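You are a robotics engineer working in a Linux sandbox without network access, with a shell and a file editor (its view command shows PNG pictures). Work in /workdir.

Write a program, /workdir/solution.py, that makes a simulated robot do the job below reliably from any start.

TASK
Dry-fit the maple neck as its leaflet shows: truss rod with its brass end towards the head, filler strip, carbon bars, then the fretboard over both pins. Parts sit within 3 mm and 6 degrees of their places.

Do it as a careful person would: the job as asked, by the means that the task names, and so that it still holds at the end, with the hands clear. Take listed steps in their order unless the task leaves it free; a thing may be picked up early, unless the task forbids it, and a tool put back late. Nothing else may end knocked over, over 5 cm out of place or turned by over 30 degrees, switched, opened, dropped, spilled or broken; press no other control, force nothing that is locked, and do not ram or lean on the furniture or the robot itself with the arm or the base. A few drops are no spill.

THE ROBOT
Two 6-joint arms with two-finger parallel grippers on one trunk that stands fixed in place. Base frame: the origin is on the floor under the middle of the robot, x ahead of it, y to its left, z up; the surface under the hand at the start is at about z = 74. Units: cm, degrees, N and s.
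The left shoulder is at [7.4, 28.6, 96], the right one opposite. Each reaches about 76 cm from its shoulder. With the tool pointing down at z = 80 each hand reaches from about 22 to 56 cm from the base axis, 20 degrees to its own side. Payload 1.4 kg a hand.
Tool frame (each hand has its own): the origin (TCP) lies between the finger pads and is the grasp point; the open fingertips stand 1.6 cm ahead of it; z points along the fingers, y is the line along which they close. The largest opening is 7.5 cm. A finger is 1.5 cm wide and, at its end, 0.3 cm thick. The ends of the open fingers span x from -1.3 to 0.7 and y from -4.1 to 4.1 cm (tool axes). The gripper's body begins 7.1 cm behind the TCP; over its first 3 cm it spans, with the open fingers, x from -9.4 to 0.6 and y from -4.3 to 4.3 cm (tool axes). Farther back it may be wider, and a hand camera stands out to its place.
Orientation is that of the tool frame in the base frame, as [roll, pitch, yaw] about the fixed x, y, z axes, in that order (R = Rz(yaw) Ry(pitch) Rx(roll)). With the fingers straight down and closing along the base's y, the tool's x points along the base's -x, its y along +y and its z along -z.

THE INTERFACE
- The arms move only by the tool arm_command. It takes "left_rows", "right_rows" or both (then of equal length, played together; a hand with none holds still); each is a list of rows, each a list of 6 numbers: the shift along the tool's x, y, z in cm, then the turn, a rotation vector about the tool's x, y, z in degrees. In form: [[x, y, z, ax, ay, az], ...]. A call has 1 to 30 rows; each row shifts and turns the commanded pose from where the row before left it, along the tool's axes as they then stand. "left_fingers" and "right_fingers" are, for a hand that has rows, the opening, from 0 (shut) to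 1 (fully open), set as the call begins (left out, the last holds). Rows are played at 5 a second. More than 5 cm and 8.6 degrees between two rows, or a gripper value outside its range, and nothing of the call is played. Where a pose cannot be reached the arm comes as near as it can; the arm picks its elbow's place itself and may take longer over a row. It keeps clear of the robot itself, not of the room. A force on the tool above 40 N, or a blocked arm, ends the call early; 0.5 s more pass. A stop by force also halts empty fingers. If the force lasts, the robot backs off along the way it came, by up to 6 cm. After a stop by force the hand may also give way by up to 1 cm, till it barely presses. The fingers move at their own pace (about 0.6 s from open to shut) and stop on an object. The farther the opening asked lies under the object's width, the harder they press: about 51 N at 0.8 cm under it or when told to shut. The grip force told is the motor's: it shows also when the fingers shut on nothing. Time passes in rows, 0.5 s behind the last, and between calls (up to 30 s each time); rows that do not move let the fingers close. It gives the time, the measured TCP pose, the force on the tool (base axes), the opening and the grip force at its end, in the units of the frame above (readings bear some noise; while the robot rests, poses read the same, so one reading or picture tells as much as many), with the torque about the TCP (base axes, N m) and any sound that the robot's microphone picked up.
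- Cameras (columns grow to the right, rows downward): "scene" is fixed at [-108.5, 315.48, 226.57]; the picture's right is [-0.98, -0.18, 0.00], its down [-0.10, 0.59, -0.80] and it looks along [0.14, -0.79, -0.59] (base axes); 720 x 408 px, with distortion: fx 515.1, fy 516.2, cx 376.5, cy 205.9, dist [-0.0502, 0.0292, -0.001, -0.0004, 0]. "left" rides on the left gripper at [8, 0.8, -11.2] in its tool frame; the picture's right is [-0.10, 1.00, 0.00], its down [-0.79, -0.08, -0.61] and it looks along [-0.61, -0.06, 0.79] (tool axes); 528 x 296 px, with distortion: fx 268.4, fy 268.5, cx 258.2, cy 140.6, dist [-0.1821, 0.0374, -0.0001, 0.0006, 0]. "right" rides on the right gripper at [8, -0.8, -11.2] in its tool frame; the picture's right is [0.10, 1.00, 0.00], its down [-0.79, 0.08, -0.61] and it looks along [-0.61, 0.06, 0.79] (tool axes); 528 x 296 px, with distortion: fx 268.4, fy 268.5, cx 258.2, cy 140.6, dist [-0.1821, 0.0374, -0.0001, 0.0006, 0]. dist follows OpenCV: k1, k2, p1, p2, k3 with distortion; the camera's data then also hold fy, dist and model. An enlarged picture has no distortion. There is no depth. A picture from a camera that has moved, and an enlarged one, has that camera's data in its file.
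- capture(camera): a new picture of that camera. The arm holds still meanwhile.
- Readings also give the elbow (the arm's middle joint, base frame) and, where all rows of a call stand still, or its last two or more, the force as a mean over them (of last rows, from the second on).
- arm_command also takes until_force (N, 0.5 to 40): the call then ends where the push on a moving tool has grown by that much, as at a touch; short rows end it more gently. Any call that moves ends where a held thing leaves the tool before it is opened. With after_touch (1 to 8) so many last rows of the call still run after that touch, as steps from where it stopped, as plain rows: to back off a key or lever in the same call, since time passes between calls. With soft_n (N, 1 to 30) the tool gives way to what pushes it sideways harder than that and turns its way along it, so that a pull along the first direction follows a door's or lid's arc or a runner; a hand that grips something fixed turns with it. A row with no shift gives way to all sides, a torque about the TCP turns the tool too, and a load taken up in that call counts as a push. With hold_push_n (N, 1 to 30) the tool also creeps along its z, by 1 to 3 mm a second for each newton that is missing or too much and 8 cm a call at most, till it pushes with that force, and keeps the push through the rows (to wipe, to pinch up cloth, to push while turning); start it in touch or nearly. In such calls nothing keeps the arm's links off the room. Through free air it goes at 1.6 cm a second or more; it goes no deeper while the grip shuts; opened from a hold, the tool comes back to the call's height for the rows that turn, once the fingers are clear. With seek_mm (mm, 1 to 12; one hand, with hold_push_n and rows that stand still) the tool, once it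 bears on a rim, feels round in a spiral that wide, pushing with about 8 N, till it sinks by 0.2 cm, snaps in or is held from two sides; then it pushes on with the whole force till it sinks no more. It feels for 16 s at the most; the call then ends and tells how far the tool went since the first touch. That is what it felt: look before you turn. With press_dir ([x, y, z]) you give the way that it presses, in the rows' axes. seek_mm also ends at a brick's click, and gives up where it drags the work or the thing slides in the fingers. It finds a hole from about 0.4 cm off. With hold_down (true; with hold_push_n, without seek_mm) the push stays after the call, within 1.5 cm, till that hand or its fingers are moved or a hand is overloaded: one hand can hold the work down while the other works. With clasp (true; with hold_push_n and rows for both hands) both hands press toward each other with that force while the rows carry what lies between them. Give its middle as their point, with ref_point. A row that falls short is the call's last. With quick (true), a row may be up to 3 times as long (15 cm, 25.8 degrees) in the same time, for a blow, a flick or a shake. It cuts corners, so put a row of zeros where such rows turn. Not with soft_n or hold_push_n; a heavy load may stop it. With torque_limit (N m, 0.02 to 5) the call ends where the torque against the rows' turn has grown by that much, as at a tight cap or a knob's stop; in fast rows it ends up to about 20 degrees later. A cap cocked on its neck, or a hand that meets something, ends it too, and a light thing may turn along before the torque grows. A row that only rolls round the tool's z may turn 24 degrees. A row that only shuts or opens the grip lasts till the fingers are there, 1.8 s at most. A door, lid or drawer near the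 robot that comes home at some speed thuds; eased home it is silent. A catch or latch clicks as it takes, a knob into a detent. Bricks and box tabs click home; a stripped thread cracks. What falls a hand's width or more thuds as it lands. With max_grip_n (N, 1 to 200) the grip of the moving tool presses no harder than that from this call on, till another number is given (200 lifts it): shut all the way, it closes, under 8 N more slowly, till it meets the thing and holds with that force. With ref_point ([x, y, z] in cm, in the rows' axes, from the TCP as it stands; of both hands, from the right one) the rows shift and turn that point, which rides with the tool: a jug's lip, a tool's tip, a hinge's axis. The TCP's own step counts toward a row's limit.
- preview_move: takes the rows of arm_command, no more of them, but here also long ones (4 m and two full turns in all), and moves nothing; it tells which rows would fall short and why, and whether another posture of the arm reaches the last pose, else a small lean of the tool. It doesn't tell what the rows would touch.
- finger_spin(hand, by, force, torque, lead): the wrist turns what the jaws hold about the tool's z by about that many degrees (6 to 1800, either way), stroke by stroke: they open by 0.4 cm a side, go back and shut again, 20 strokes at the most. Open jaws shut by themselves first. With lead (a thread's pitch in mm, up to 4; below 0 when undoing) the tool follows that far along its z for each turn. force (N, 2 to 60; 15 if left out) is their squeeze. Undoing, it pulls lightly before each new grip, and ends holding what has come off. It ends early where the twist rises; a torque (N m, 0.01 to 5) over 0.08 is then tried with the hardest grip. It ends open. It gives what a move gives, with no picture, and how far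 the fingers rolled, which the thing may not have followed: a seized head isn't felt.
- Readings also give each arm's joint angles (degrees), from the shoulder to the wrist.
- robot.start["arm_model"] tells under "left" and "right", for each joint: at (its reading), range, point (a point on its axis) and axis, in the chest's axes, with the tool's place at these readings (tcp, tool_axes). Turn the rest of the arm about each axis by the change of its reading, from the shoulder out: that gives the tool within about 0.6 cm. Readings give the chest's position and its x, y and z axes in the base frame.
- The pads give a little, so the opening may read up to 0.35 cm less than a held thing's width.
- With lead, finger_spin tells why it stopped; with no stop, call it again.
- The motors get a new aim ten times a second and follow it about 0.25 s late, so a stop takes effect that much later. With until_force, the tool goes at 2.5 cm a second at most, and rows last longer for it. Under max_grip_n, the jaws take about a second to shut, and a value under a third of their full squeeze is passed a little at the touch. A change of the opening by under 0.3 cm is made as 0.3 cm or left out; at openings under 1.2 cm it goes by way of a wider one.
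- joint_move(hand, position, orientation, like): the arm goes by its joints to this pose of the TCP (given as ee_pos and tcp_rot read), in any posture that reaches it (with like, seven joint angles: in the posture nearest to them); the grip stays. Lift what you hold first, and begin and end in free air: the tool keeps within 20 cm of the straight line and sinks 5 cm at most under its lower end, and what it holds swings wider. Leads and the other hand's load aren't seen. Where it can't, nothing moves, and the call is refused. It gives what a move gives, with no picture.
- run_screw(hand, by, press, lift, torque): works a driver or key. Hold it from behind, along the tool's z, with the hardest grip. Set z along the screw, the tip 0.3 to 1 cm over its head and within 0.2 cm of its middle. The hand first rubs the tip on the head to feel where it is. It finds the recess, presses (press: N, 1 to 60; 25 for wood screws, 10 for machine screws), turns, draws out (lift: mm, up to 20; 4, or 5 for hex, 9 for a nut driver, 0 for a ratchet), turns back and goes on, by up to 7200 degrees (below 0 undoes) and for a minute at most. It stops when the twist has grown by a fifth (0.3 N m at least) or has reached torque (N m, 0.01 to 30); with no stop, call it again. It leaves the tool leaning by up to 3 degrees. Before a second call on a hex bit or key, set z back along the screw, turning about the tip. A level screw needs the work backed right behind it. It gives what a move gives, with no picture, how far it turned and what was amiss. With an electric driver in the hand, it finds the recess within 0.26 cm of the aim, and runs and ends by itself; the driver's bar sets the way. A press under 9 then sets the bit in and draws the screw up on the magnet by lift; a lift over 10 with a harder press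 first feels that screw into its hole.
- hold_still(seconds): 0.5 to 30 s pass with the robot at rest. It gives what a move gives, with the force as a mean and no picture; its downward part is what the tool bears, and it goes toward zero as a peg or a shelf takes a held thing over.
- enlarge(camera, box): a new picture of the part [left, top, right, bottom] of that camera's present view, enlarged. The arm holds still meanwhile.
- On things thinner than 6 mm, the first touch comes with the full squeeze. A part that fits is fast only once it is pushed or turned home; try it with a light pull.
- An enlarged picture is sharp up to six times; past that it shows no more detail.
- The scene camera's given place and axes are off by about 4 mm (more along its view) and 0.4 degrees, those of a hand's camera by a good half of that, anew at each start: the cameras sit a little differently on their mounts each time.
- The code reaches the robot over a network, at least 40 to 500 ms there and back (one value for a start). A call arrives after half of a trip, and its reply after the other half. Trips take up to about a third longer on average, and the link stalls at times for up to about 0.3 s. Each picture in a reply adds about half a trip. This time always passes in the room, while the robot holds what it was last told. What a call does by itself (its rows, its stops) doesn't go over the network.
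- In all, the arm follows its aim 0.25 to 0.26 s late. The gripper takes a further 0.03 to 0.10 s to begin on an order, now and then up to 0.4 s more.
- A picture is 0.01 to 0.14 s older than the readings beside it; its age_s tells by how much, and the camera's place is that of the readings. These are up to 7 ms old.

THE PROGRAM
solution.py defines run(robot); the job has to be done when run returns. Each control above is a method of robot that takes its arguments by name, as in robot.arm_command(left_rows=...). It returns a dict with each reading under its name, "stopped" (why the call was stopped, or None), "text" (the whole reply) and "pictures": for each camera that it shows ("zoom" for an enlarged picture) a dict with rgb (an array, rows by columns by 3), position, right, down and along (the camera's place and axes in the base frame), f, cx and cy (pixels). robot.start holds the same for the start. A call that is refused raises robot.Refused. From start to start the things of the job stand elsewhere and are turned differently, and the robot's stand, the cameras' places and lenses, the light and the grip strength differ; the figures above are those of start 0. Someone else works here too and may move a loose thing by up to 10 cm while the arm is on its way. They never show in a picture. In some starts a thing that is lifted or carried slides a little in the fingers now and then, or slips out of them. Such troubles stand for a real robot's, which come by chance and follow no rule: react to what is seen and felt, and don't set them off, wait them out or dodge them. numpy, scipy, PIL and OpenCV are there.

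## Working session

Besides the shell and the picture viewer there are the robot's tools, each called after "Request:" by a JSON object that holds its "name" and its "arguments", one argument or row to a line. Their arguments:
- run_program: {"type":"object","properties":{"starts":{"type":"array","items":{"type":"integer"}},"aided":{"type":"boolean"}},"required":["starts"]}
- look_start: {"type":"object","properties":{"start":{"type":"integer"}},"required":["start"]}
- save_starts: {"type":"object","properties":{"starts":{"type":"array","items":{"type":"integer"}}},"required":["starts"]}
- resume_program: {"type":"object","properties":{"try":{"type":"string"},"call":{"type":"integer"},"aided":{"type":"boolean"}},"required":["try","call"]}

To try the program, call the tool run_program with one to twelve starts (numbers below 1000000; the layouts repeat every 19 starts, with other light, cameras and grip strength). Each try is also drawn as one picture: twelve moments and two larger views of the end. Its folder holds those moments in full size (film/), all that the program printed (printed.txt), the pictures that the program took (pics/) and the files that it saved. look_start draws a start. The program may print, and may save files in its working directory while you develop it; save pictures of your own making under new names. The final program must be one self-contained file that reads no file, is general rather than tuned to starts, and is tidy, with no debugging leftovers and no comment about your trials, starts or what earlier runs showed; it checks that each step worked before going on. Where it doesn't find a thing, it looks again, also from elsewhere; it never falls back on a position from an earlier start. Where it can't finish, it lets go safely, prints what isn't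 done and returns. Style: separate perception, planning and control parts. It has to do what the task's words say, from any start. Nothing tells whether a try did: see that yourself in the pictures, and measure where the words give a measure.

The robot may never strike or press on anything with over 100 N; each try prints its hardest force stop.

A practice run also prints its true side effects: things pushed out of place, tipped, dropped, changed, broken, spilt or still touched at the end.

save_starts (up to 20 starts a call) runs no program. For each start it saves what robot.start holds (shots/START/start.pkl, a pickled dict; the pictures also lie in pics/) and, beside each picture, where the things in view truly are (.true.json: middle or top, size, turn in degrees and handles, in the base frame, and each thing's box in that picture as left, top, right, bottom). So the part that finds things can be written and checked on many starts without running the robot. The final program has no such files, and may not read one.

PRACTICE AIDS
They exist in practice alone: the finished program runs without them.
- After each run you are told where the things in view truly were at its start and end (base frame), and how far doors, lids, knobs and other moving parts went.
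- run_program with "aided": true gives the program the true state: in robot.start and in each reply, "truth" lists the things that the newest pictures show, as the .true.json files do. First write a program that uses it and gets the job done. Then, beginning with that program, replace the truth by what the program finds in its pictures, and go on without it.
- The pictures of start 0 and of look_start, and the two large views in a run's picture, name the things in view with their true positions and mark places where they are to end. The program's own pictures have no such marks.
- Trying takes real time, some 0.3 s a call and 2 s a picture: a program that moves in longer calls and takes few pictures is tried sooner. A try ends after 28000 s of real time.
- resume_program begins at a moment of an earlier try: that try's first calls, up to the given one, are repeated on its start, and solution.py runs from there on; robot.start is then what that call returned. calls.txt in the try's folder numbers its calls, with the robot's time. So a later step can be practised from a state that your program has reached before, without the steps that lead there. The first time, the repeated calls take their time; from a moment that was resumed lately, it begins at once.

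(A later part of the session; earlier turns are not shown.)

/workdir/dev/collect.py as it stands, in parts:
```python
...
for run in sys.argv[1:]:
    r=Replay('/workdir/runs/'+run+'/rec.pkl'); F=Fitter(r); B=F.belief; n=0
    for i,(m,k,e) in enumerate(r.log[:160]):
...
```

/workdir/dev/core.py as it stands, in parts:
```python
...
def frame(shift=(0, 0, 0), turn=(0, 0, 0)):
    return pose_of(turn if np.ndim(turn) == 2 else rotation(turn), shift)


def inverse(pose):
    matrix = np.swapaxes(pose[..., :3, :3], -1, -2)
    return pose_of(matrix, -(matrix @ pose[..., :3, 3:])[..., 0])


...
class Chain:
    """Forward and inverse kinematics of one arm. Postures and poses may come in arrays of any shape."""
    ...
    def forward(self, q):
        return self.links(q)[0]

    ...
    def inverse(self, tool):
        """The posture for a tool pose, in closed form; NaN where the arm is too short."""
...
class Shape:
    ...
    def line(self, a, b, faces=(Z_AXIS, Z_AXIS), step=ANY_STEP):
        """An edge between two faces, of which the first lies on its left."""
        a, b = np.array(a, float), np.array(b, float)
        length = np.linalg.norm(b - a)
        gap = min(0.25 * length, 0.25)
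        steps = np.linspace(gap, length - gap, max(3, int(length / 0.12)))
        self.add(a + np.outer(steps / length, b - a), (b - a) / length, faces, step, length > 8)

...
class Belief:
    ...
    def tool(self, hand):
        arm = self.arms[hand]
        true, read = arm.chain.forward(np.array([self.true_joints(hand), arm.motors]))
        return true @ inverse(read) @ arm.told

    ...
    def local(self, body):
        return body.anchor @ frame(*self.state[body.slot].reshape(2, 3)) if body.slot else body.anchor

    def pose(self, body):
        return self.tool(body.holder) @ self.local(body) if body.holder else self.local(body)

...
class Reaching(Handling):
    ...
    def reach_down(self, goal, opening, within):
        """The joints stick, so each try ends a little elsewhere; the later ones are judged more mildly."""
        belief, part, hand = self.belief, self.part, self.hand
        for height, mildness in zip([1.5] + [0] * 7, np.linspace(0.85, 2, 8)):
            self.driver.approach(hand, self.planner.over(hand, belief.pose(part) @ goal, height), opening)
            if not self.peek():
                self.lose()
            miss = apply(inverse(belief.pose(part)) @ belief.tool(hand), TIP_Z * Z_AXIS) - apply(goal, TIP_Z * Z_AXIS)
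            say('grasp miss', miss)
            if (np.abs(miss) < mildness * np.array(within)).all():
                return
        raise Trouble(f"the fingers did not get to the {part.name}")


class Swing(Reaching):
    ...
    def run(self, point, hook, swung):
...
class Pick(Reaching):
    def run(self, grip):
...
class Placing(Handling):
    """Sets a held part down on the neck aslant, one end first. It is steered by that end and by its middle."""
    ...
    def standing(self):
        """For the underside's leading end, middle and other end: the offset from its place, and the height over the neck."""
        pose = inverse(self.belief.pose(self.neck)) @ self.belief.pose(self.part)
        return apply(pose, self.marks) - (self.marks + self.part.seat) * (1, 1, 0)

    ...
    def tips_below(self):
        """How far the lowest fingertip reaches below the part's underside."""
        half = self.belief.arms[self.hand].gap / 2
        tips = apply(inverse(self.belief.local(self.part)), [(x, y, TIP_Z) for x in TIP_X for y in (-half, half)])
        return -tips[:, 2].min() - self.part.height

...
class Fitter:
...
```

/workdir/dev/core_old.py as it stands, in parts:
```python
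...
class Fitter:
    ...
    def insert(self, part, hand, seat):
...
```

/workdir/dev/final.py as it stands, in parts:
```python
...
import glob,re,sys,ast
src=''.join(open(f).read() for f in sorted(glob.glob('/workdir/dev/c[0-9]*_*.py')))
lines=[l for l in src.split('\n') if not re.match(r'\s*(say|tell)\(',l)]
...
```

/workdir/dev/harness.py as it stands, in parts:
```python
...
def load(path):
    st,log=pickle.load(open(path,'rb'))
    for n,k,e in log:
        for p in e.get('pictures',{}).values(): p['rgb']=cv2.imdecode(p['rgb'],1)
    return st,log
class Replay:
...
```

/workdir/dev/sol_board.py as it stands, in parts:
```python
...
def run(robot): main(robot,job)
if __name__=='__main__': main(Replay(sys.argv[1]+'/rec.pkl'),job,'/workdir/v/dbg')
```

```bash
cd /workdir/dev && cp core.py /tmp/core019.py && cat > rp.py <<'EOF'
"""replay with a hook on tell: from rp import *; replay(run, hook, until)"""
import sys; sys.path.insert(0,'/workdir/dev')
from harness import *
def replay(run,hook,until=1e9,board=False,sayhook=None):
    r=Replay('/workdir/runs/'+run+'/rec.pkl'); F=Fitter(r); core.caller=caller
    if board: F.parts=F.parts[4:]
    def t(*a):
        if r.clock>until: raise SystemExit
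        hook(F,r,a)
    core.tell=t; core.say=(lambda *a:sayhook(F,r,a)) if sayhook else (lambda *a:None)
    try: F.run()
    except (SystemExit,Trouble) as e: print(run,'end',e)
    return F
EOF
cat > /tmp/d.py <<'EOF'
from rp import *
def hook(F,r,a):
    B=F.belief
    for p in F.parts:
        if p.holder:
            h=p.holder; N=inverse(B.pose(F.neck)); T=N@B.tool(h); L=B.local(p); Pp=N@B.pose(p)
            pl=Placing(F.scout,p)
            print('%.0f %-14s'%(r.clock,str(a[0])[:14]),'toolroll %.1f inhand roll %.1f pitch %.1f partroll %.1f tips %.2f'%(np.degrees(np.arcsin(T[2,1]))*np.sign(T[1,1]),np.degrees(np.arcsin(L[1,2])),np.degrees(np.arcsin(L[2,0])),np.degrees(np.arcsin(Pp[2,1])),pl.tips_below()),'z',pl.standing()[:,2],'q',np.degrees(B.arms[h].motors).round(0),'off',np.degrees(B.state[B.arms[h].offsets]).round(1))
replay(sys.argv[1],hook,float(sys.argv[2]))
EOF
PYTHONPATH=.:$PYTHONPATH python3 /tmp/d.py 019_start22 356 | awk 'NR<9 || (NR%4==0) || NR>66' | cut -c1-200
```

```text
35 truss rod      toolroll -1.0 inhand roll 0.3 pitch -14.7 partroll -0.7 tips -0.31 z [2.99 3.23 3.47] q [ 34.  26. 108.  41.  79. -51.] off [ 1.3 -0.8  0.1 -2.9 -0.2  2.5]
44 hover          toolroll -1.6 inhand roll 0.7 pitch -14.5 partroll -0.9 tips -0.47 z [0.24 0.65 1.06] q [ 28.  60.  54.  64.  78. -64.] off [ 1.2 -0.5 -0.4 -2.7 -0.2  2.9]
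47 hover          toolroll -1.3 inhand roll 0.4 pitch -14.6 partroll -0.9 tips -0.49 z [0.09 0.5  0.92] q [ 28.  60.  55.  63.  78. -64.] off [ 1.3 -0.5 -0.4 -2.7 -0.2  2.9]
50 hover          toolroll -0.1 inhand roll 0.4 pitch -14.6 partroll 0.4 tips -0.50 z [0.89 1.19 1.49] q [ 28.  58.  56.  62.  78. -64.] off [ 1.2 -0.5 -0.4 -2.7 -0.2  2.9]
52 enter/settle   toolroll -0.7 inhand roll 0.4 pitch -14.4 partroll -0.4 tips -0.51 z [-0.02  0.59  1.21] q [ 28.  59.  56.  62.  79. -64.] off [ 1.2 -0.5 -0.4 -2.7 -0.2  2.9]
54 enter/settle   toolroll -0.3 inhand roll 0.2 pitch -14.5 partroll -0.1 tips -0.52 z [0.02 0.44 0.86] q [ 28.  59.  56.  62.  78. -65.] off [ 1.3 -0.5 -0.4 -2.7 -0.2  2.9]
56 enter/settle   toolroll -0.6 inhand roll -0.1 pitch -14.6 partroll -0.7 tips -0.53 z [0.21 0.42 0.63] q [ 28.  59.  56.  62.  78. -64.] off [ 1.3 -0.5 -0.4 -2.7 -0.2  2.9]
64 enter          toolroll 0.3 inhand roll -0.4 pitch -14.5 partroll -0.1 tips -0.54 z [-0.62  0.19  0.99] q [ 28.  59.  57.  61.  80. -64.] off [ 1.3 -0.5 -0.4 -2.7 -0.2  2.9]
116 hover          toolroll -0.6 inhand roll 1.0 pitch -15.1 partroll 0.5 tips -0.40 z [1.06 1.29 1.51] q [ 27.  59.  56.  63.  77. -65.] off [ 1.1 -0.2 -0.5 -2.8 -0.2  2.8]
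131 hover          toolroll -0.4 inhand roll 0.8 pitch -14.6 partroll 0.3 tips -0.40 z [0.93 1.25 1.58] q [ 29.  61.  51.  65.  78. -63.] off [ 1.1 -0.2 -0.5 -2.9 -0.3  2.8]
145 sink           toolroll 0.5 inhand roll 0.5 pitch -14.5 partroll 1.1 tips -0.38 z [-0.38  0.51  1.39] q [ 30.  63.  50.  64.  80. -62.] off [ 1.1 -0.2 -0.5 -2.9 -0.3  2.9]
154 enter/settle   toolroll -1.4 inhand roll 0.4 pitch -14.6 partroll -1.0 tips -0.39 z [-0.06  0.61  1.29] q [ 30.  62.  51.  65.  79. -63.] off [ 1.1 -0.2 -0.5 -2.9 -0.3  2.9]
169 enter          toolroll -0.1 inhand roll 0.4 pitch -14.4 partroll 0.3 tips -0.38 z [-0.45  0.37  1.19] q [ 30.  62.  51.  64.  80. -63.] off [ 1.1 -0.2 -0.5 -2.9 -0.3  2.9]
176 sink           toolroll 0.3 inhand roll 0.1 pitch -14.4 partroll 0.5 tips -0.40 z [-0.34  0.35  1.03] q [ 30.  62.  51.  63.  80. -62.] off [ 1.1 -0.2 -0.5 -2.9 -0.3  2.9]
188 hover          toolroll -0.8 inhand roll 0.6 pitch -14.1 partroll -0.2 tips -0.41 z [0.77 1.06 1.34] q [ 29.  61.  52.  65.  78. -63.] off [ 1.1 -0.3 -0.5 -2.9 -0.3  2.9]
202 sink           toolroll 0.6 inhand roll 0.1 pitch -14.0 partroll 0.7 tips -0.40 z [-0.41  0.28  0.96] q [ 31.  62.  51.  63.  80. -62.] off [ 1.2 -0.2 -0.5 -2.9 -0.3  2.9]
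212 hover          toolroll -0.2 inhand roll 0.5 pitch -14.0 partroll 0.2 tips -0.40 z [0.8  1.04 1.27] q [ 29.  61.  51.  65.  79. -63.] off [ 1.2 -0.2 -0.5 -2.9 -0.3  2.9]
224 enter          toolroll 0.2 inhand roll 0.6 pitch -14.1 partroll 0.8 tips -0.39 z [-0.68  0.53  1.74] q [ 30.  63.  49.  65.  81. -62.] off [ 1.2 -0.2 -0.5 -2.9 -0.3  2.9]
233 withdraw       toolroll -1.0 inhand roll 0.9 pitch -13.8 partroll -0.1 tips -0.39 z [2.36 2.22 2.07] q [ 29.  63.  45.  69.  78. -63.] off [ 1.2 -0.3 -0.5 -3.  -0.3  2.9]
242 enter/settle   toolroll -0.8 inhand roll 1.1 pitch -13.9 partroll 0.3 tips -0.39 z [0.37 0.8  1.23] q [ 29.  63.  48.  66.  79. -62.] off [ 1.2 -0.3 -0.5 -3.  -0.3  2.9]
256 sink           toolroll -0.6 inhand roll 0.9 pitch -13.8 partroll 0.4 tips -0.40 z [-0.41  0.31  1.04] q [ 30.  64.  47.  66.  80. -62.] off [ 1.2 -0.3 -0.5 -3.  -0.3  2.9]
269 hover          toolroll -1.5 inhand roll 1.7 pitch -13.5 partroll 0.2 tips -0.40 z [0.9  1.23 1.56] q [ 29.  65.  44.  69.  79. -63.] off [ 1.2 -0.3 -0.5 -3.  -0.3  2.9]
277 enter/settle   toolroll -2.1 inhand roll 1.8 pitch -13.5 partroll -0.3 tips -0.38 z [-0.    0.68  1.37] q [ 30.  65.  45.  69.  80. -63.] off [ 1.2 -0.3 -0.5 -3.  -0.3  2.9]
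279 enter/settle   toolroll -1.8 inhand roll 1.8 pitch -13.4 partroll -0.0 tips -0.38 z [0.25 0.67 1.08] q [ 29.  65.  44.  69.  79. -63.] off [ 1.2 -0.3 -0.5 -3.  -0.3  2.9]
287 enter          toolroll -1.4 inhand roll 1.7 pitch -13.2 partroll 0.3 tips -0.37 z [-0.53  0.55  1.63] q [ 30.  65.  44.  69.  81. -62.] off [ 1.2 -0.3 -0.5 -3.  -0.2  2.9]
289 sink           toolroll -1.1 inhand roll 1.6 pitch -13.2 partroll 0.5 tips -0.37 z [-0.28  0.4   1.07] q [ 30.  66.  44.  69.  80. -63.] off [ 1.2 -0.3 -0.5 -3.  -0.2  3. ]
291 sink           toolroll -0.8 inhand roll 1.4 pitch -13.2 partroll 0.7 tips -0.39 z [-0.56  0.2   0.96] q [ 31.  65.  45.  68.  81. -62.] off [ 1.2 -0.3 -0.5 -3.  -0.2  3. ]
293 sink           toolroll -2.0 inhand roll 1.2 pitch -13.1 partroll -0.8 tips -0.40 z [-0.26 -0.35 -0.45] q [ 29.  66.  46.  67.  78. -62.] off [ 1.2 -0.3 -0.5 -3.  -0.2  3. ]
329 first carbon b toolroll 1.4 inhand roll 1.3 pitch -19.6 partroll 2.6 tips -0.41 z [3.43 3.51 3.59] q [ 29.  26. 107.  38.  75. -57.] off [ 1.2 -0.4 -0.4 -3.  -0.3  2.9]
337 hover          toolroll -1.1 inhand roll 1.9 pitch -19.6 partroll 0.9 tips -0.48 z [0.81 1.18 1.55] q [ 27.  64.  46.  66.  74. -65.] off [ 1.2 -0.4 -0.4 -3.  -0.3  2.9]
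340 hover          toolroll -1.9 inhand roll 2.4 pitch -19.7 partroll 0.6 tips -0.47 z [0.54 0.86 1.18] q [ 27.  64.  45.  66.  73. -64.] off [ 1.2 -0.4 -0.4 -3.  -0.3  2.9]
347 enter          toolroll -2.1 inhand roll 2.2 pitch -19.7 partroll 0.1 tips -0.47 z [-0.94 -0.15  0.64] q [ 27.  66.  45.  66.  74. -65.] off [ 1.2 -0.4 -0.4 -3.  -0.3  2.9]
349 sink           toolroll -1.8 inhand roll 2.0 pitch -19.7 partroll 0.2 tips -0.48 z [-0.71 -0.13  0.44] q [ 28.  66.  45.  66.  74. -64.] off [ 1.2 -0.4 -0.4 -3.  -0.3  2.9]
351 sink           toolroll -1.7 inhand roll 1.7 pitch -19.8 partroll 0.0 tips -0.49 z [-0.67 -0.09  0.48] q [ 28.  66.  45.  66.  74. -64.] off [ 1.2 -0.4 -0.4 -3.  -0.3  2.9]
352 sink           toolroll -1.9 inhand roll 1.5 pitch -19.8 partroll -0.5 tips -0.49 z [-0.74 -0.47 -0.2 ] q [ 27.  66.  46.  64.  73. -64.] off [ 1.2 -0.4 -0.4 -3.  -0.3  2.9]
019_start22 end 
```

```bash
cd /workdir/dev && cat > /tmp/d.py <<'EOF'
from rp import *
import pickle
rows=[]; S={}
def sh(F,r,a):
    if a[0]=='grasp miss': S['miss']=a[1].copy(); S['z']={h:F.belief.arms[h].told[2,3] for h in HANDS}; S['n']=S.get('n',0)+1
    if a[0]=='gap':
        h=min(HANDS,key=lambda h:F.belief.arms[h].gap); S['dz']=F.belief.arms[h].told[2,3]-S['z'][h]
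def hook(F,r,a):
    B=F.belief
    for p in F.parts:
        if p.holder and p.kind!='board':
            pl=Placing(F.scout,p); d=p.height+pl.tips_below()
            if len(a)>1 and a[1]=='in hand': rows.append(dict(k=p.kind,want=p.depth,pre=p.depth-S['miss'][2],dz=S['dz'],inh=d,later=[],mid=[],n=S['n'],lean=np.degrees(np.arcsin(B.local(p)[2,0])))); S['n']=0
            elif rows: rows[-1]['later'].append(d); rows[-1]['mid'].append(pl.standing()[1,2])
replay(sys.argv[1],hook,float(sys.argv[2]),sayhook=sh)
for w in rows:
    if w['later']: print(sys.argv[1][-2:],w['k'][:3],'n %d lean %3.0f want %.2f pre %.2f dz %5.2f inhand %.2f later %.2f  by floor %.2f'%(w['n'],w['lean'],w['want'],w['pre'],w['dz'],w['inh'],np.median(w['later'][:8]),min(w['mid'])+(.6 if w['k']=='filler' else .95)))
EOF
(for s in 19 21 23 27 29; do PYTHONPATH=.:$PYTHONPATH python3 /tmp/d.py 019_start$s 430; done > /tmp/o1.txt &
for s in 20 22 24 28 30; do PYTHONPATH=.:$PYTHONPATH python3 /tmp/d.py 019_start$s 400; done > /tmp/o2.txt; wait); cat /tmp/o1.txt /tmp/o2.txt | grep -v end
```

```text
19 rod n 2 lean -10 want 0.42 pre 0.52 dz -0.02 inhand 0.56 later 0.44  by floor 0.39
19 fil n 2 lean -10 want 0.30 pre 0.24 dz  0.01 inhand 0.27 later 0.14  by floor 0.18
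19 bar n 2 lean -15 want 0.42 pre 0.36 dz -0.03 inhand 0.37 later 0.29  by floor 0.29
19 bar n 2 lean -10 want 0.42 pre 0.28 dz -0.02 inhand 0.25 later 0.18  by floor 0.22
21 rod n 2 lean  -5 want 0.42 pre 0.53 dz  0.03 inhand 0.60 later 0.38  by floor 0.41
21 fil n 2 lean  -5 want 0.30 pre 0.29 dz -0.04 inhand 0.36 later 0.33  by floor 0.35
21 bar n 2 lean  -5 want 0.42 pre 0.42 dz -0.02 inhand 0.46 later 0.33  by floor 0.35
21 bar n 2 lean  -0 want 0.42 pre 0.41 dz  0.02 inhand 0.38 later 0.34  by floor 0.66
23 rod n 2 lean   5 want 0.42 pre 0.41 dz -0.02 inhand 0.49 later 0.34  by floor 0.34
23 fil n 3 lean  10 want 0.30 pre 0.23 dz  0.03 inhand 0.26 later 0.32  by floor 0.32
23 bar n 3 lean   5 want 0.42 pre 0.51 dz -0.01 inhand 0.55 later 0.62  by floor 0.57
23 bar n 2 lean   5 want 0.42 pre 0.45 dz  0.00 inhand 0.48 later 0.50  by floor 0.54
27 rod n 2 lean -20 want 0.42 pre 0.47 dz -0.03 inhand 0.46 later 0.32  by floor 0.37
27 fil n 4 lean -20 want 0.30 pre 0.27 dz -0.02 inhand 0.36 later 0.34  by floor 0.45
29 rod n 2 lean  -0 want 0.42 pre 0.43 dz -0.07 inhand 0.53 later 0.43  by floor 0.45
29 fil n 4 lean   5 want 0.30 pre 0.34 dz -0.07 inhand 0.42 later 0.40  by floor 0.42
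29 bar n 2 lean  -0 want 0.42 pre 0.37 dz -0.10 inhand 0.46 later 0.44  by floor 0.43
29 bar n 2 lean   0 want 0.42 pre 0.31 dz -0.12 inhand 0.46 later 0.33  by floor 0.50
20 rod n 3 lean   0 want 0.42 pre 0.41 dz -0.10 inhand 0.55 later 0.58  by floor 0.59
20 fil n 2 lean  10 want 0.30 pre 0.28 dz -0.02 inhand 0.35 later 0.42  by floor 0.46
20 bar n 2 lean   0 want 0.42 pre 0.39 dz -0.07 inhand 0.46 later 0.47  by floor 0.51
20 bar n 3 lean   5 want 0.42 pre 0.46 dz -0.05 inhand 0.53 later 0.53  by floor 0.57
22 rod n 2 lean -15 want 0.42 pre 0.45 dz -0.21 inhand 0.64 later 0.44  by floor 0.44
22 fil n 2 lean -15 want 0.30 pre 0.28 dz -0.01 inhand 0.35 later 0.20  by floor 0.25
22 bar n 2 lean -20 want 0.42 pre 0.50 dz  0.00 inhand 0.54 later 0.47  by floor 0.48
22 bar n 2 lean -20 want 0.42 pre 0.49 dz  0.01 inhand 0.56 later 0.47  by floor 1.60
24 rod n 2 lean -10 want 0.42 pre 0.51 dz -0.07 inhand 0.63 later 0.43  by floor 0.50
24 fil n 2 lean -10 want 0.30 pre 0.25 dz -0.08 inhand 0.25 later 0.26  by floor 0.34
28 rod n 2 lean  35 want 0.42 pre 0.36 dz -0.08 inhand 0.52 later 0.47  by floor 0.55
28 fil n 3 lean  35 want 0.30 pre 0.25 dz -0.09 inhand 0.41 later 0.36  by floor 0.41
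28 bar n 4 lean  40 want 0.42 pre 0.38 dz -0.07 inhand 0.47 later 0.39  by floor 0.50
28 bar n 3 lean  30 want 0.42 pre 0.45 dz -0.07 inhand 0.56 later 0.53  by floor 0.56
30 rod n 2 lean -19 want 0.42 pre 0.52 dz  0.02 inhand 0.57 later 0.40  by floor 0.44
30 fil n 2 lean  15 want 0.30 pre 0.35 dz -0.07 inhand 0.50 later 0.47  by floor 0.50
```

```bash
cd /workdir && sed -n 125,225p runs/019_start22/log.txt | grep -v "pic " | grep -B1 "\] enter s\|\] sink\|withdraw" | grep -v "^--" | cut -c1-170; echo; sed -n 110,265p runs/019_start24/log.txt | grep "\] enter s\|\] sink\|withdraw"| cut -c1-170
```

```text
   go r 126s #109 [49.4 -6.2 79.6] dq [ 0.2  0.6  0.5 -1.   1.4  0.3] eq [-0.  -0.5  1.  -0.9 -0.5 -0.5] e [ 0.03  0.13 -0.01] F [2.7, -0.2, 1.8] gap 0.46
[126.2] enter sW [ 0.46 -0.1  -0.11  0.46  0.04  0.23  0.46  0.18  0.58]
   go r 129s #112 [49.5 -6.3 81.7] dq [-0.2 -1.  -3.7  4.8 -0.2 -0.2] eq [ 0.1  0.2  0.3 -0.4 -0.2 -0.2] e [-0.06  0.1  -0.31] F [3.3, 3.3, -1.6] gap 0.46
[128.7] withdraw sW [ 0.46 -0.28  2.03  0.46 -0.01  2.3   0.45  0.26  2.56]
   go r 143s #125 [49.3 -6.2 79.9] dq [ 0.7 -0.3 -0.2  0.1  2.4  0.8] eq [ 0.1  0.8 -0.2  0.2  0.  -0. ] e [-0.21 -0.05 -0.56] F [-2.6, -1.5, 0.2] gap 0.46
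[143.1] enter ss [ 0.57 -0.03 -0.68  0.54 -0.04  0.55  0.5  -0.06  1.79]
   go r 145s #128 [49.4 -5.6 79.9] dq [ 0.2 -0.8  0.2 -0.9 -0.6  0.2] eq [-0.   0.7 -0.1 -0.1 -0.  -0.1] e [-0.08 -0.05 -0.53] F [2.5, 1.5, -0.2] gap 0.46
[145.0] sink ss [-0.    0.07 -0.38 -0.02  0.1   0.51 -0.04  0.14  1.39]
   go r 147s #131 [49.7 -5.9 79.5] dq [-1.3  0.5  0.1 -0.5 -3.5 -0.4] eq [-0.  -0.1 -0.  -0.1  0.  -0.3] e [0.11 0.04 0.12] F [-2.6, -0.5, 1.7] gap 0.46
[147.1] sink sW [-0.03  0.32  0.37 -0.03  0.24  0.16 -0.03  0.17 -0.05]
   go r 150s #134 [49.8 -5.9 81.4] dq [-0.2 -1.1 -3.6  4.8 -0.1 -0.1] eq [-0.   0.9 -0.5  0.  -0.3 -0.3] e [-0.    0.07 -0.5 ] F [-0.7, 1.0, -2.4] gap 0.46
[149.7] withdraw sW [-0.    0.2   2.31 -0.01  0.22  2.05 -0.01  0.24  1.8 ]
   go r 169s #153 [49.4 -6.2 79.7] dq [ 0.8 -0.8  0.5 -1.2  2.7  1.3] eq [-0.1  0.7  0.2  0.1 -0.3 -0.2] e [-0.31 -0.15 -0.69] F [-0.7, -1.3, 0.9] gap 0.46
[168.7] enter ss [ 0.59  0.14 -0.45  0.57  0.04  0.37  0.56 -0.07  1.19]
   go r 170s #156 [49.3 -5.8 79.7] dq [ 0.7 -0.7 -0.2 -0.8  0.4  0.9] eq [-0.1  0.6  0.3  0.2  0.  -0. ] e [-0.31 -0.25 -0.65] F [2.5, 0.6, 1.1] gap 0.46
[170.4] sink ss [ 0.15  0.15 -0.47  0.13 -0.02  0.37  0.11 -0.2   1.21]
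   go r 172s #159 [49.2 -5.4 79.8] dq [ 0.2 -0.6 -0.3 -0.4 -0.1  0.1] eq [ 0.   0.7  0.2  0.3 -0.2  0.1] e [-0.42 -0.12 -0.69] F [-0.3, -0.6, -1.1] gap 0.46
[172.2] sink sW [-0.2   0.04 -0.31 -0.22 -0.11  0.36 -0.23 -0.26  1.03]
   go r 174s #162 [49.5 -5.9 79.7] dq [-0.2 -0.7 -0.2 -0.2  0.6 -0.6] eq [ 0.1  0.7  0.2  0.3 -0.  -0.1] e [-0.39 -0.15 -0.69] F [-2.4, -1.0, 0.0] gap 0.46
[174.1] sink ss [ 0.1   0.04 -0.48  0.09  0.04  0.36  0.07  0.04  1.2 ]
   go r 176s #165 [49.2 -5.5 79.7] dq [-0.  -0.7 -0.2 -0.3 -0.2  0.3] eq [ 0.   0.7  0.2  0.2 -0.4  0.2] e [-0.43 -0.1  -0.7 ] F [-0.7, -0.2, -0.3] gap 0.46
[176.0] sink ss [-0.11  0.05 -0.34 -0.12 -0.08  0.35 -0.13 -0.22  1.03]
   go r 178s #168 [49.8 -5.9 79.5] dq [-1.2  0.4 -0.2 -0.8 -2.5 -1.3] eq [ 0.  -0.2  0.2  0.2 -0.1  0.1] e [-0.18 -0.04  0.03] F [0.8, 1.4, 2.2] gap 0.46
[177.9] sink sW [-0.04  0.35  0.41 -0.04  0.34  0.19 -0.04  0.33 -0.03]
   go r 180s #171 [49.9 -5.9 81.6] dq [-0.1 -1.  -3.7  4.8 -0.1 -0.2] eq [-0.1  1.2 -1.3  0.7 -0.2 -0.4] e [ 0.01 -0.   -0.49] F [0.7, -0.2, -2.3] gap 0.46
[180.4] withdraw sW [0.02 0.23 2.34 0.02 0.36 2.14 0.02 0.49 1.93]

[134.2] enter ss [ 0.49  0.01 -0.64  0.46  0.06  0.49  0.43  0.12  1.62]
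[136.3] sink ss [ 0.21  0.05 -0.58  0.18  0.02  0.49  0.16 -0.02  1.55]
[138.1] sink ss [ 0.09  0.09 -0.58  0.06 -0.01  0.49  0.03 -0.11  1.55]
[140.5] sink sW [ 0.03  0.25  0.18  0.03  0.16  0.04  0.03  0.07 -0.11]
[143.3] withdraw sW [-0.16  0.29  2.48 -0.16  0.29  2.37 -0.16  0.29  2.27]
[155.1] enter ss [ 0.65  0.02 -0.65  0.61 -0.12  0.47  0.58 -0.27  1.6 ]
[157.2] sink ss [ 0.06  0.08 -0.66  0.04 -0.07  0.14  0.03 -0.22  0.94]
[159.3] sink sW [ 0.06  0.21 -0.01  0.06  0.23  0.05  0.06  0.25  0.1 ]
[162.1] withdraw sW [0.07 0.25 2.03 0.07 0.2  2.1  0.07 0.15 2.17]
[174.1] enter ss [ 0.44  0.02 -0.45  0.41  0.02  0.61  0.39  0.03  1.67]
[176.2] sink sW [-0.03 -0.03 -0.31 -0.04 -0.03  0.37 -0.05 -0.04  1.06]
[178.3] sink sW [ 0.01 -0.05 -0.04  0.01  0.   -0.26  0.01  0.06 -0.47]
[181.0] withdraw sW [-0.17 -0.    2.2  -0.17  0.05  2.01 -0.17  0.1   1.82]
[199.0] enter ss [ 0.45  0.05 -0.64  0.42  0.07  0.46  0.39  0.09  1.57]
[201.1] sink ss [ 0.11  0.09 -0.64  0.08 -0.01  0.47  0.04 -0.11  1.58]
[203.1] sink ss [ 0.1   0.02 -0.65  0.07 -0.06  0.44  0.04 -0.13  1.52]
[204.9] sink ss [ 0.05 -0.01 -0.42  0.03 -0.04  0.48  0.01 -0.06  1.38]
[207.2] sink sW [-0.03  0.31  0.26 -0.03  0.22  0.11 -0.03  0.13 -0.03]
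[209.9] withdraw sW [-0.27  0.6   2.72 -0.27  0.44  2.69 -0.27  0.29  2.66]
[231.8] enter sW [ 0.2  -0.35 -0.05  0.2  -0.24  0.38  0.19 -0.14  0.81]
[234.5] withdraw sW [ 0.1  -0.55  1.83  0.09 -0.38  2.28  0.09 -0.22  2.72]
[247.0] enter sW [ 0.16 -0.3  -0.07  0.15 -0.18  0.57  0.14 -0.06  1.21]
[249.7] withdraw sW [ 0.07 -0.62  1.77  0.06 -0.41  2.47  0.05 -0.2   3.17]
```

```bash
cd /workdir/dev && cat > /tmp/f.py <<'EOF'
from rp import *
D=[]
for s in range(19,31):
    st,log=pickle.load(open(f'/workdir/runs/019_start{s}/rec.pkl','rb'))
    ch={h:Chain(st,h) for h in HANDS}; mot={h:rad(st[h+'_joint angles'])[Chain.MOVING] for h in HANDS}
    cmd={h:ch[h].forward(mot[h]) for h in HANDS}; qc=dict(mot)
    for i,(n,k,e) in enumerate(log):
        if n=='joint_move':
            h=k['hand']; cmd[h]=ch[h].forward(mot[h]); qc[h]=mot[h]
        if n=='arm_command':
            h='left' if 'left_rows' in k else 'right'; Q=[qc[h]]
            for r in k[h+'_rows']:
                cmd[h]=cmd[h]@frame(r[:3],rad(r[3:])); Q.append(ch[h].inverse(cmd[h]))
            qc[h]=Q[-1]; m=rad(e[h+'_joint angles'])[Chain.MOVING]
            D.append(dict(s=s,i=i,h=h,Q=np.degrees(Q),m0=np.degrees(mot[h]),m1=np.degrees(m),gap=e[h+'_finger_gap'],z=e[h+'_ee_pos'][2],t=e['clock'],fing=k.get(h+'_fingers')))
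        if n not in('capture','enlarge'):
            for h in HANDS: mot[h]=rad(e[h+'_joint angles'])[Chain.MOVING]
pickle.dump(D,open('/tmp/steps.pkl','wb')); print(len(D))
EOF
PYTHONPATH=.:$PYTHONPATH python3 /tmp/f.py; cat > /tmp/g.py <<'EOF'
import pickle,numpy as np,cv2
D=pickle.load(open('/tmp/steps.pkl','rb'))
img=np.full((760,1500,3),255,np.uint8)
for j in range(6):
    ox,oy=250+500*(j%3),190+380*(j//3); S=55
    for g in range(-4,5):
        cv2.line(img,(ox+g*S,oy-170),(ox+g*S,oy+170),(0,0,0) if g==0 else (220,220,220))
        if abs(g)<4: cv2.line(img,(ox-230,oy+g*S),(ox+230,oy+g*S),(0,0,0) if g==0 else (220,220,220))
    cv2.putText(img,f'j{j+1}',(ox-220,oy-150),0,.7,(0,0,0))
    for d in D:
        Q=d['Q']
        if np.isnan(Q).any() or d['gap']>1 or len(Q)>12 or np.abs(Q[-1]-Q[0]).max()>5 or d['m0'][2]<42 or d['fing'] is not None: continue
        u=Q[-1,j]-d['m0'][j]; dl=d['m1'][j]-d['m0'][j]; dc=Q[-1,j]-Q[0,j]
        if abs(u)<4 and abs(dl)<3: cv2.circle(img,(int(ox+u*S),int(oy-dl*S)),2,(0,0,255) if dc>.05 else (255,0,0) if dc<-.05 else (0,160,0),-1)
cv2.imwrite('/workdir/v/s.png',img)
EOF
python3 /tmp/g.py
```

```text
2025
```

View /workdir/v/s.png

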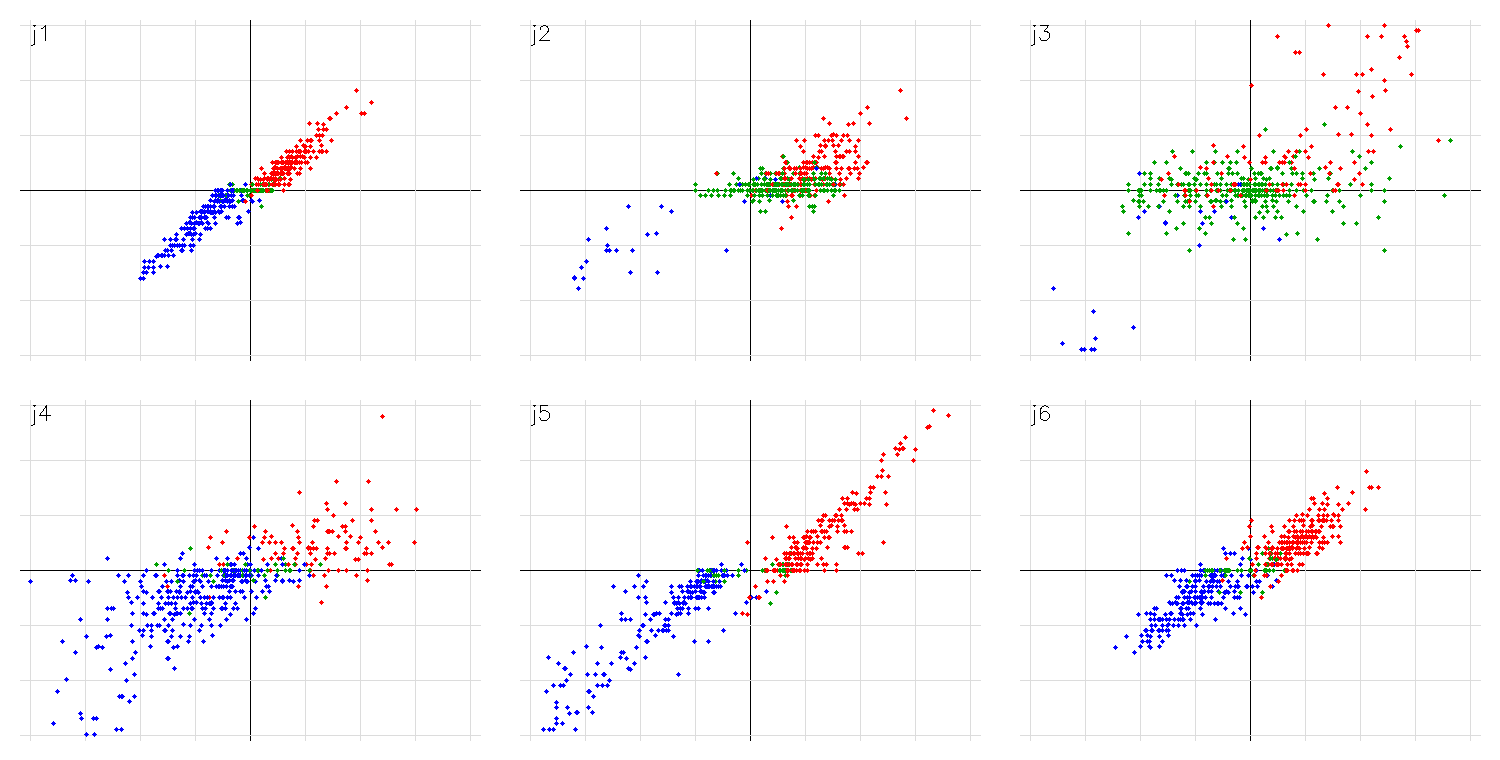

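```bash
cd /workdir && cat > dev/ev.py <<'EOF'
import sys,pickle,glob,numpy as np,os
for d in sorted(glob.glob('/workdir/runs/'+sys.argv[1]+'*')):
    if not os.path.exists(d+'/rec.pkl'): continue
    try: st,log=pickle.load(open(d+'/rec.pkl','rb'))
    except Exception as e: continue
    if 'truth' not in st: continue
    seen={}
    for n,k,e in [(0,0,st)]+list(log):
        if not isinstance(e,dict): continue
        for t in e.get('truth',[]):
            nm=t['name']; c=np.array(t['centre'])
            if nm in('tuner bushing','gold tuner'): continue
            L=seen.setdefault(nm,[])
            if c[2]<75.9 or 'bar' not in nm and 'rod' not in nm and 'strip' not in nm and 'slotted fret' not in nm:
                if not any(np.linalg.norm(c-p)<1.6 for p,_ in L): L.append((c,e.get('clock')))
    for nm,L in seen.items():
        if len(L)>(2 if nm=='carbon bar' else 1): print(os.path.basename(d),nm,[(p.tolist(),t) for p,t in L])
EOF
python3 dev/ev.py 0 | cut -c1-260 | head -40
```

```text
009_start1 carbon bar [([29.1, -17.7, 75.7], 0.0), ([32.6, -22.6, 75.7], 0.0), ([34.4, -23.6, 74.4], 264.4)]
014_start5 slotted fretboard [([65.0, -15.0, 75.5], 0.0), ([66.7, -14.8, 75.5], 146.3)]
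014_start5 neck leaflet [([80.8, -14.6, 87.3], 18.3), ([83.3, -16.1, 87.3], 144.9)]
015_start11 slotted fretboard [([60.6, -7.2, 75.5], 0.0), ([58.9, -7.2, 75.5], 37.2)]
016_start11 slotted fretboard [([60.6, -7.2, 75.5], 0.0), ([58.9, -7.2, 75.5], 36.3)]
016_start18 slotted fretboard [([65.9, -14.7, 75.5], 0.0), ([64.3, -14.6, 75.5], 46.0)]
018_start11 slotted fretboard [([60.6, -7.2, 75.5], 0.0), ([58.9, -7.2, 75.5], 39.6)]
```

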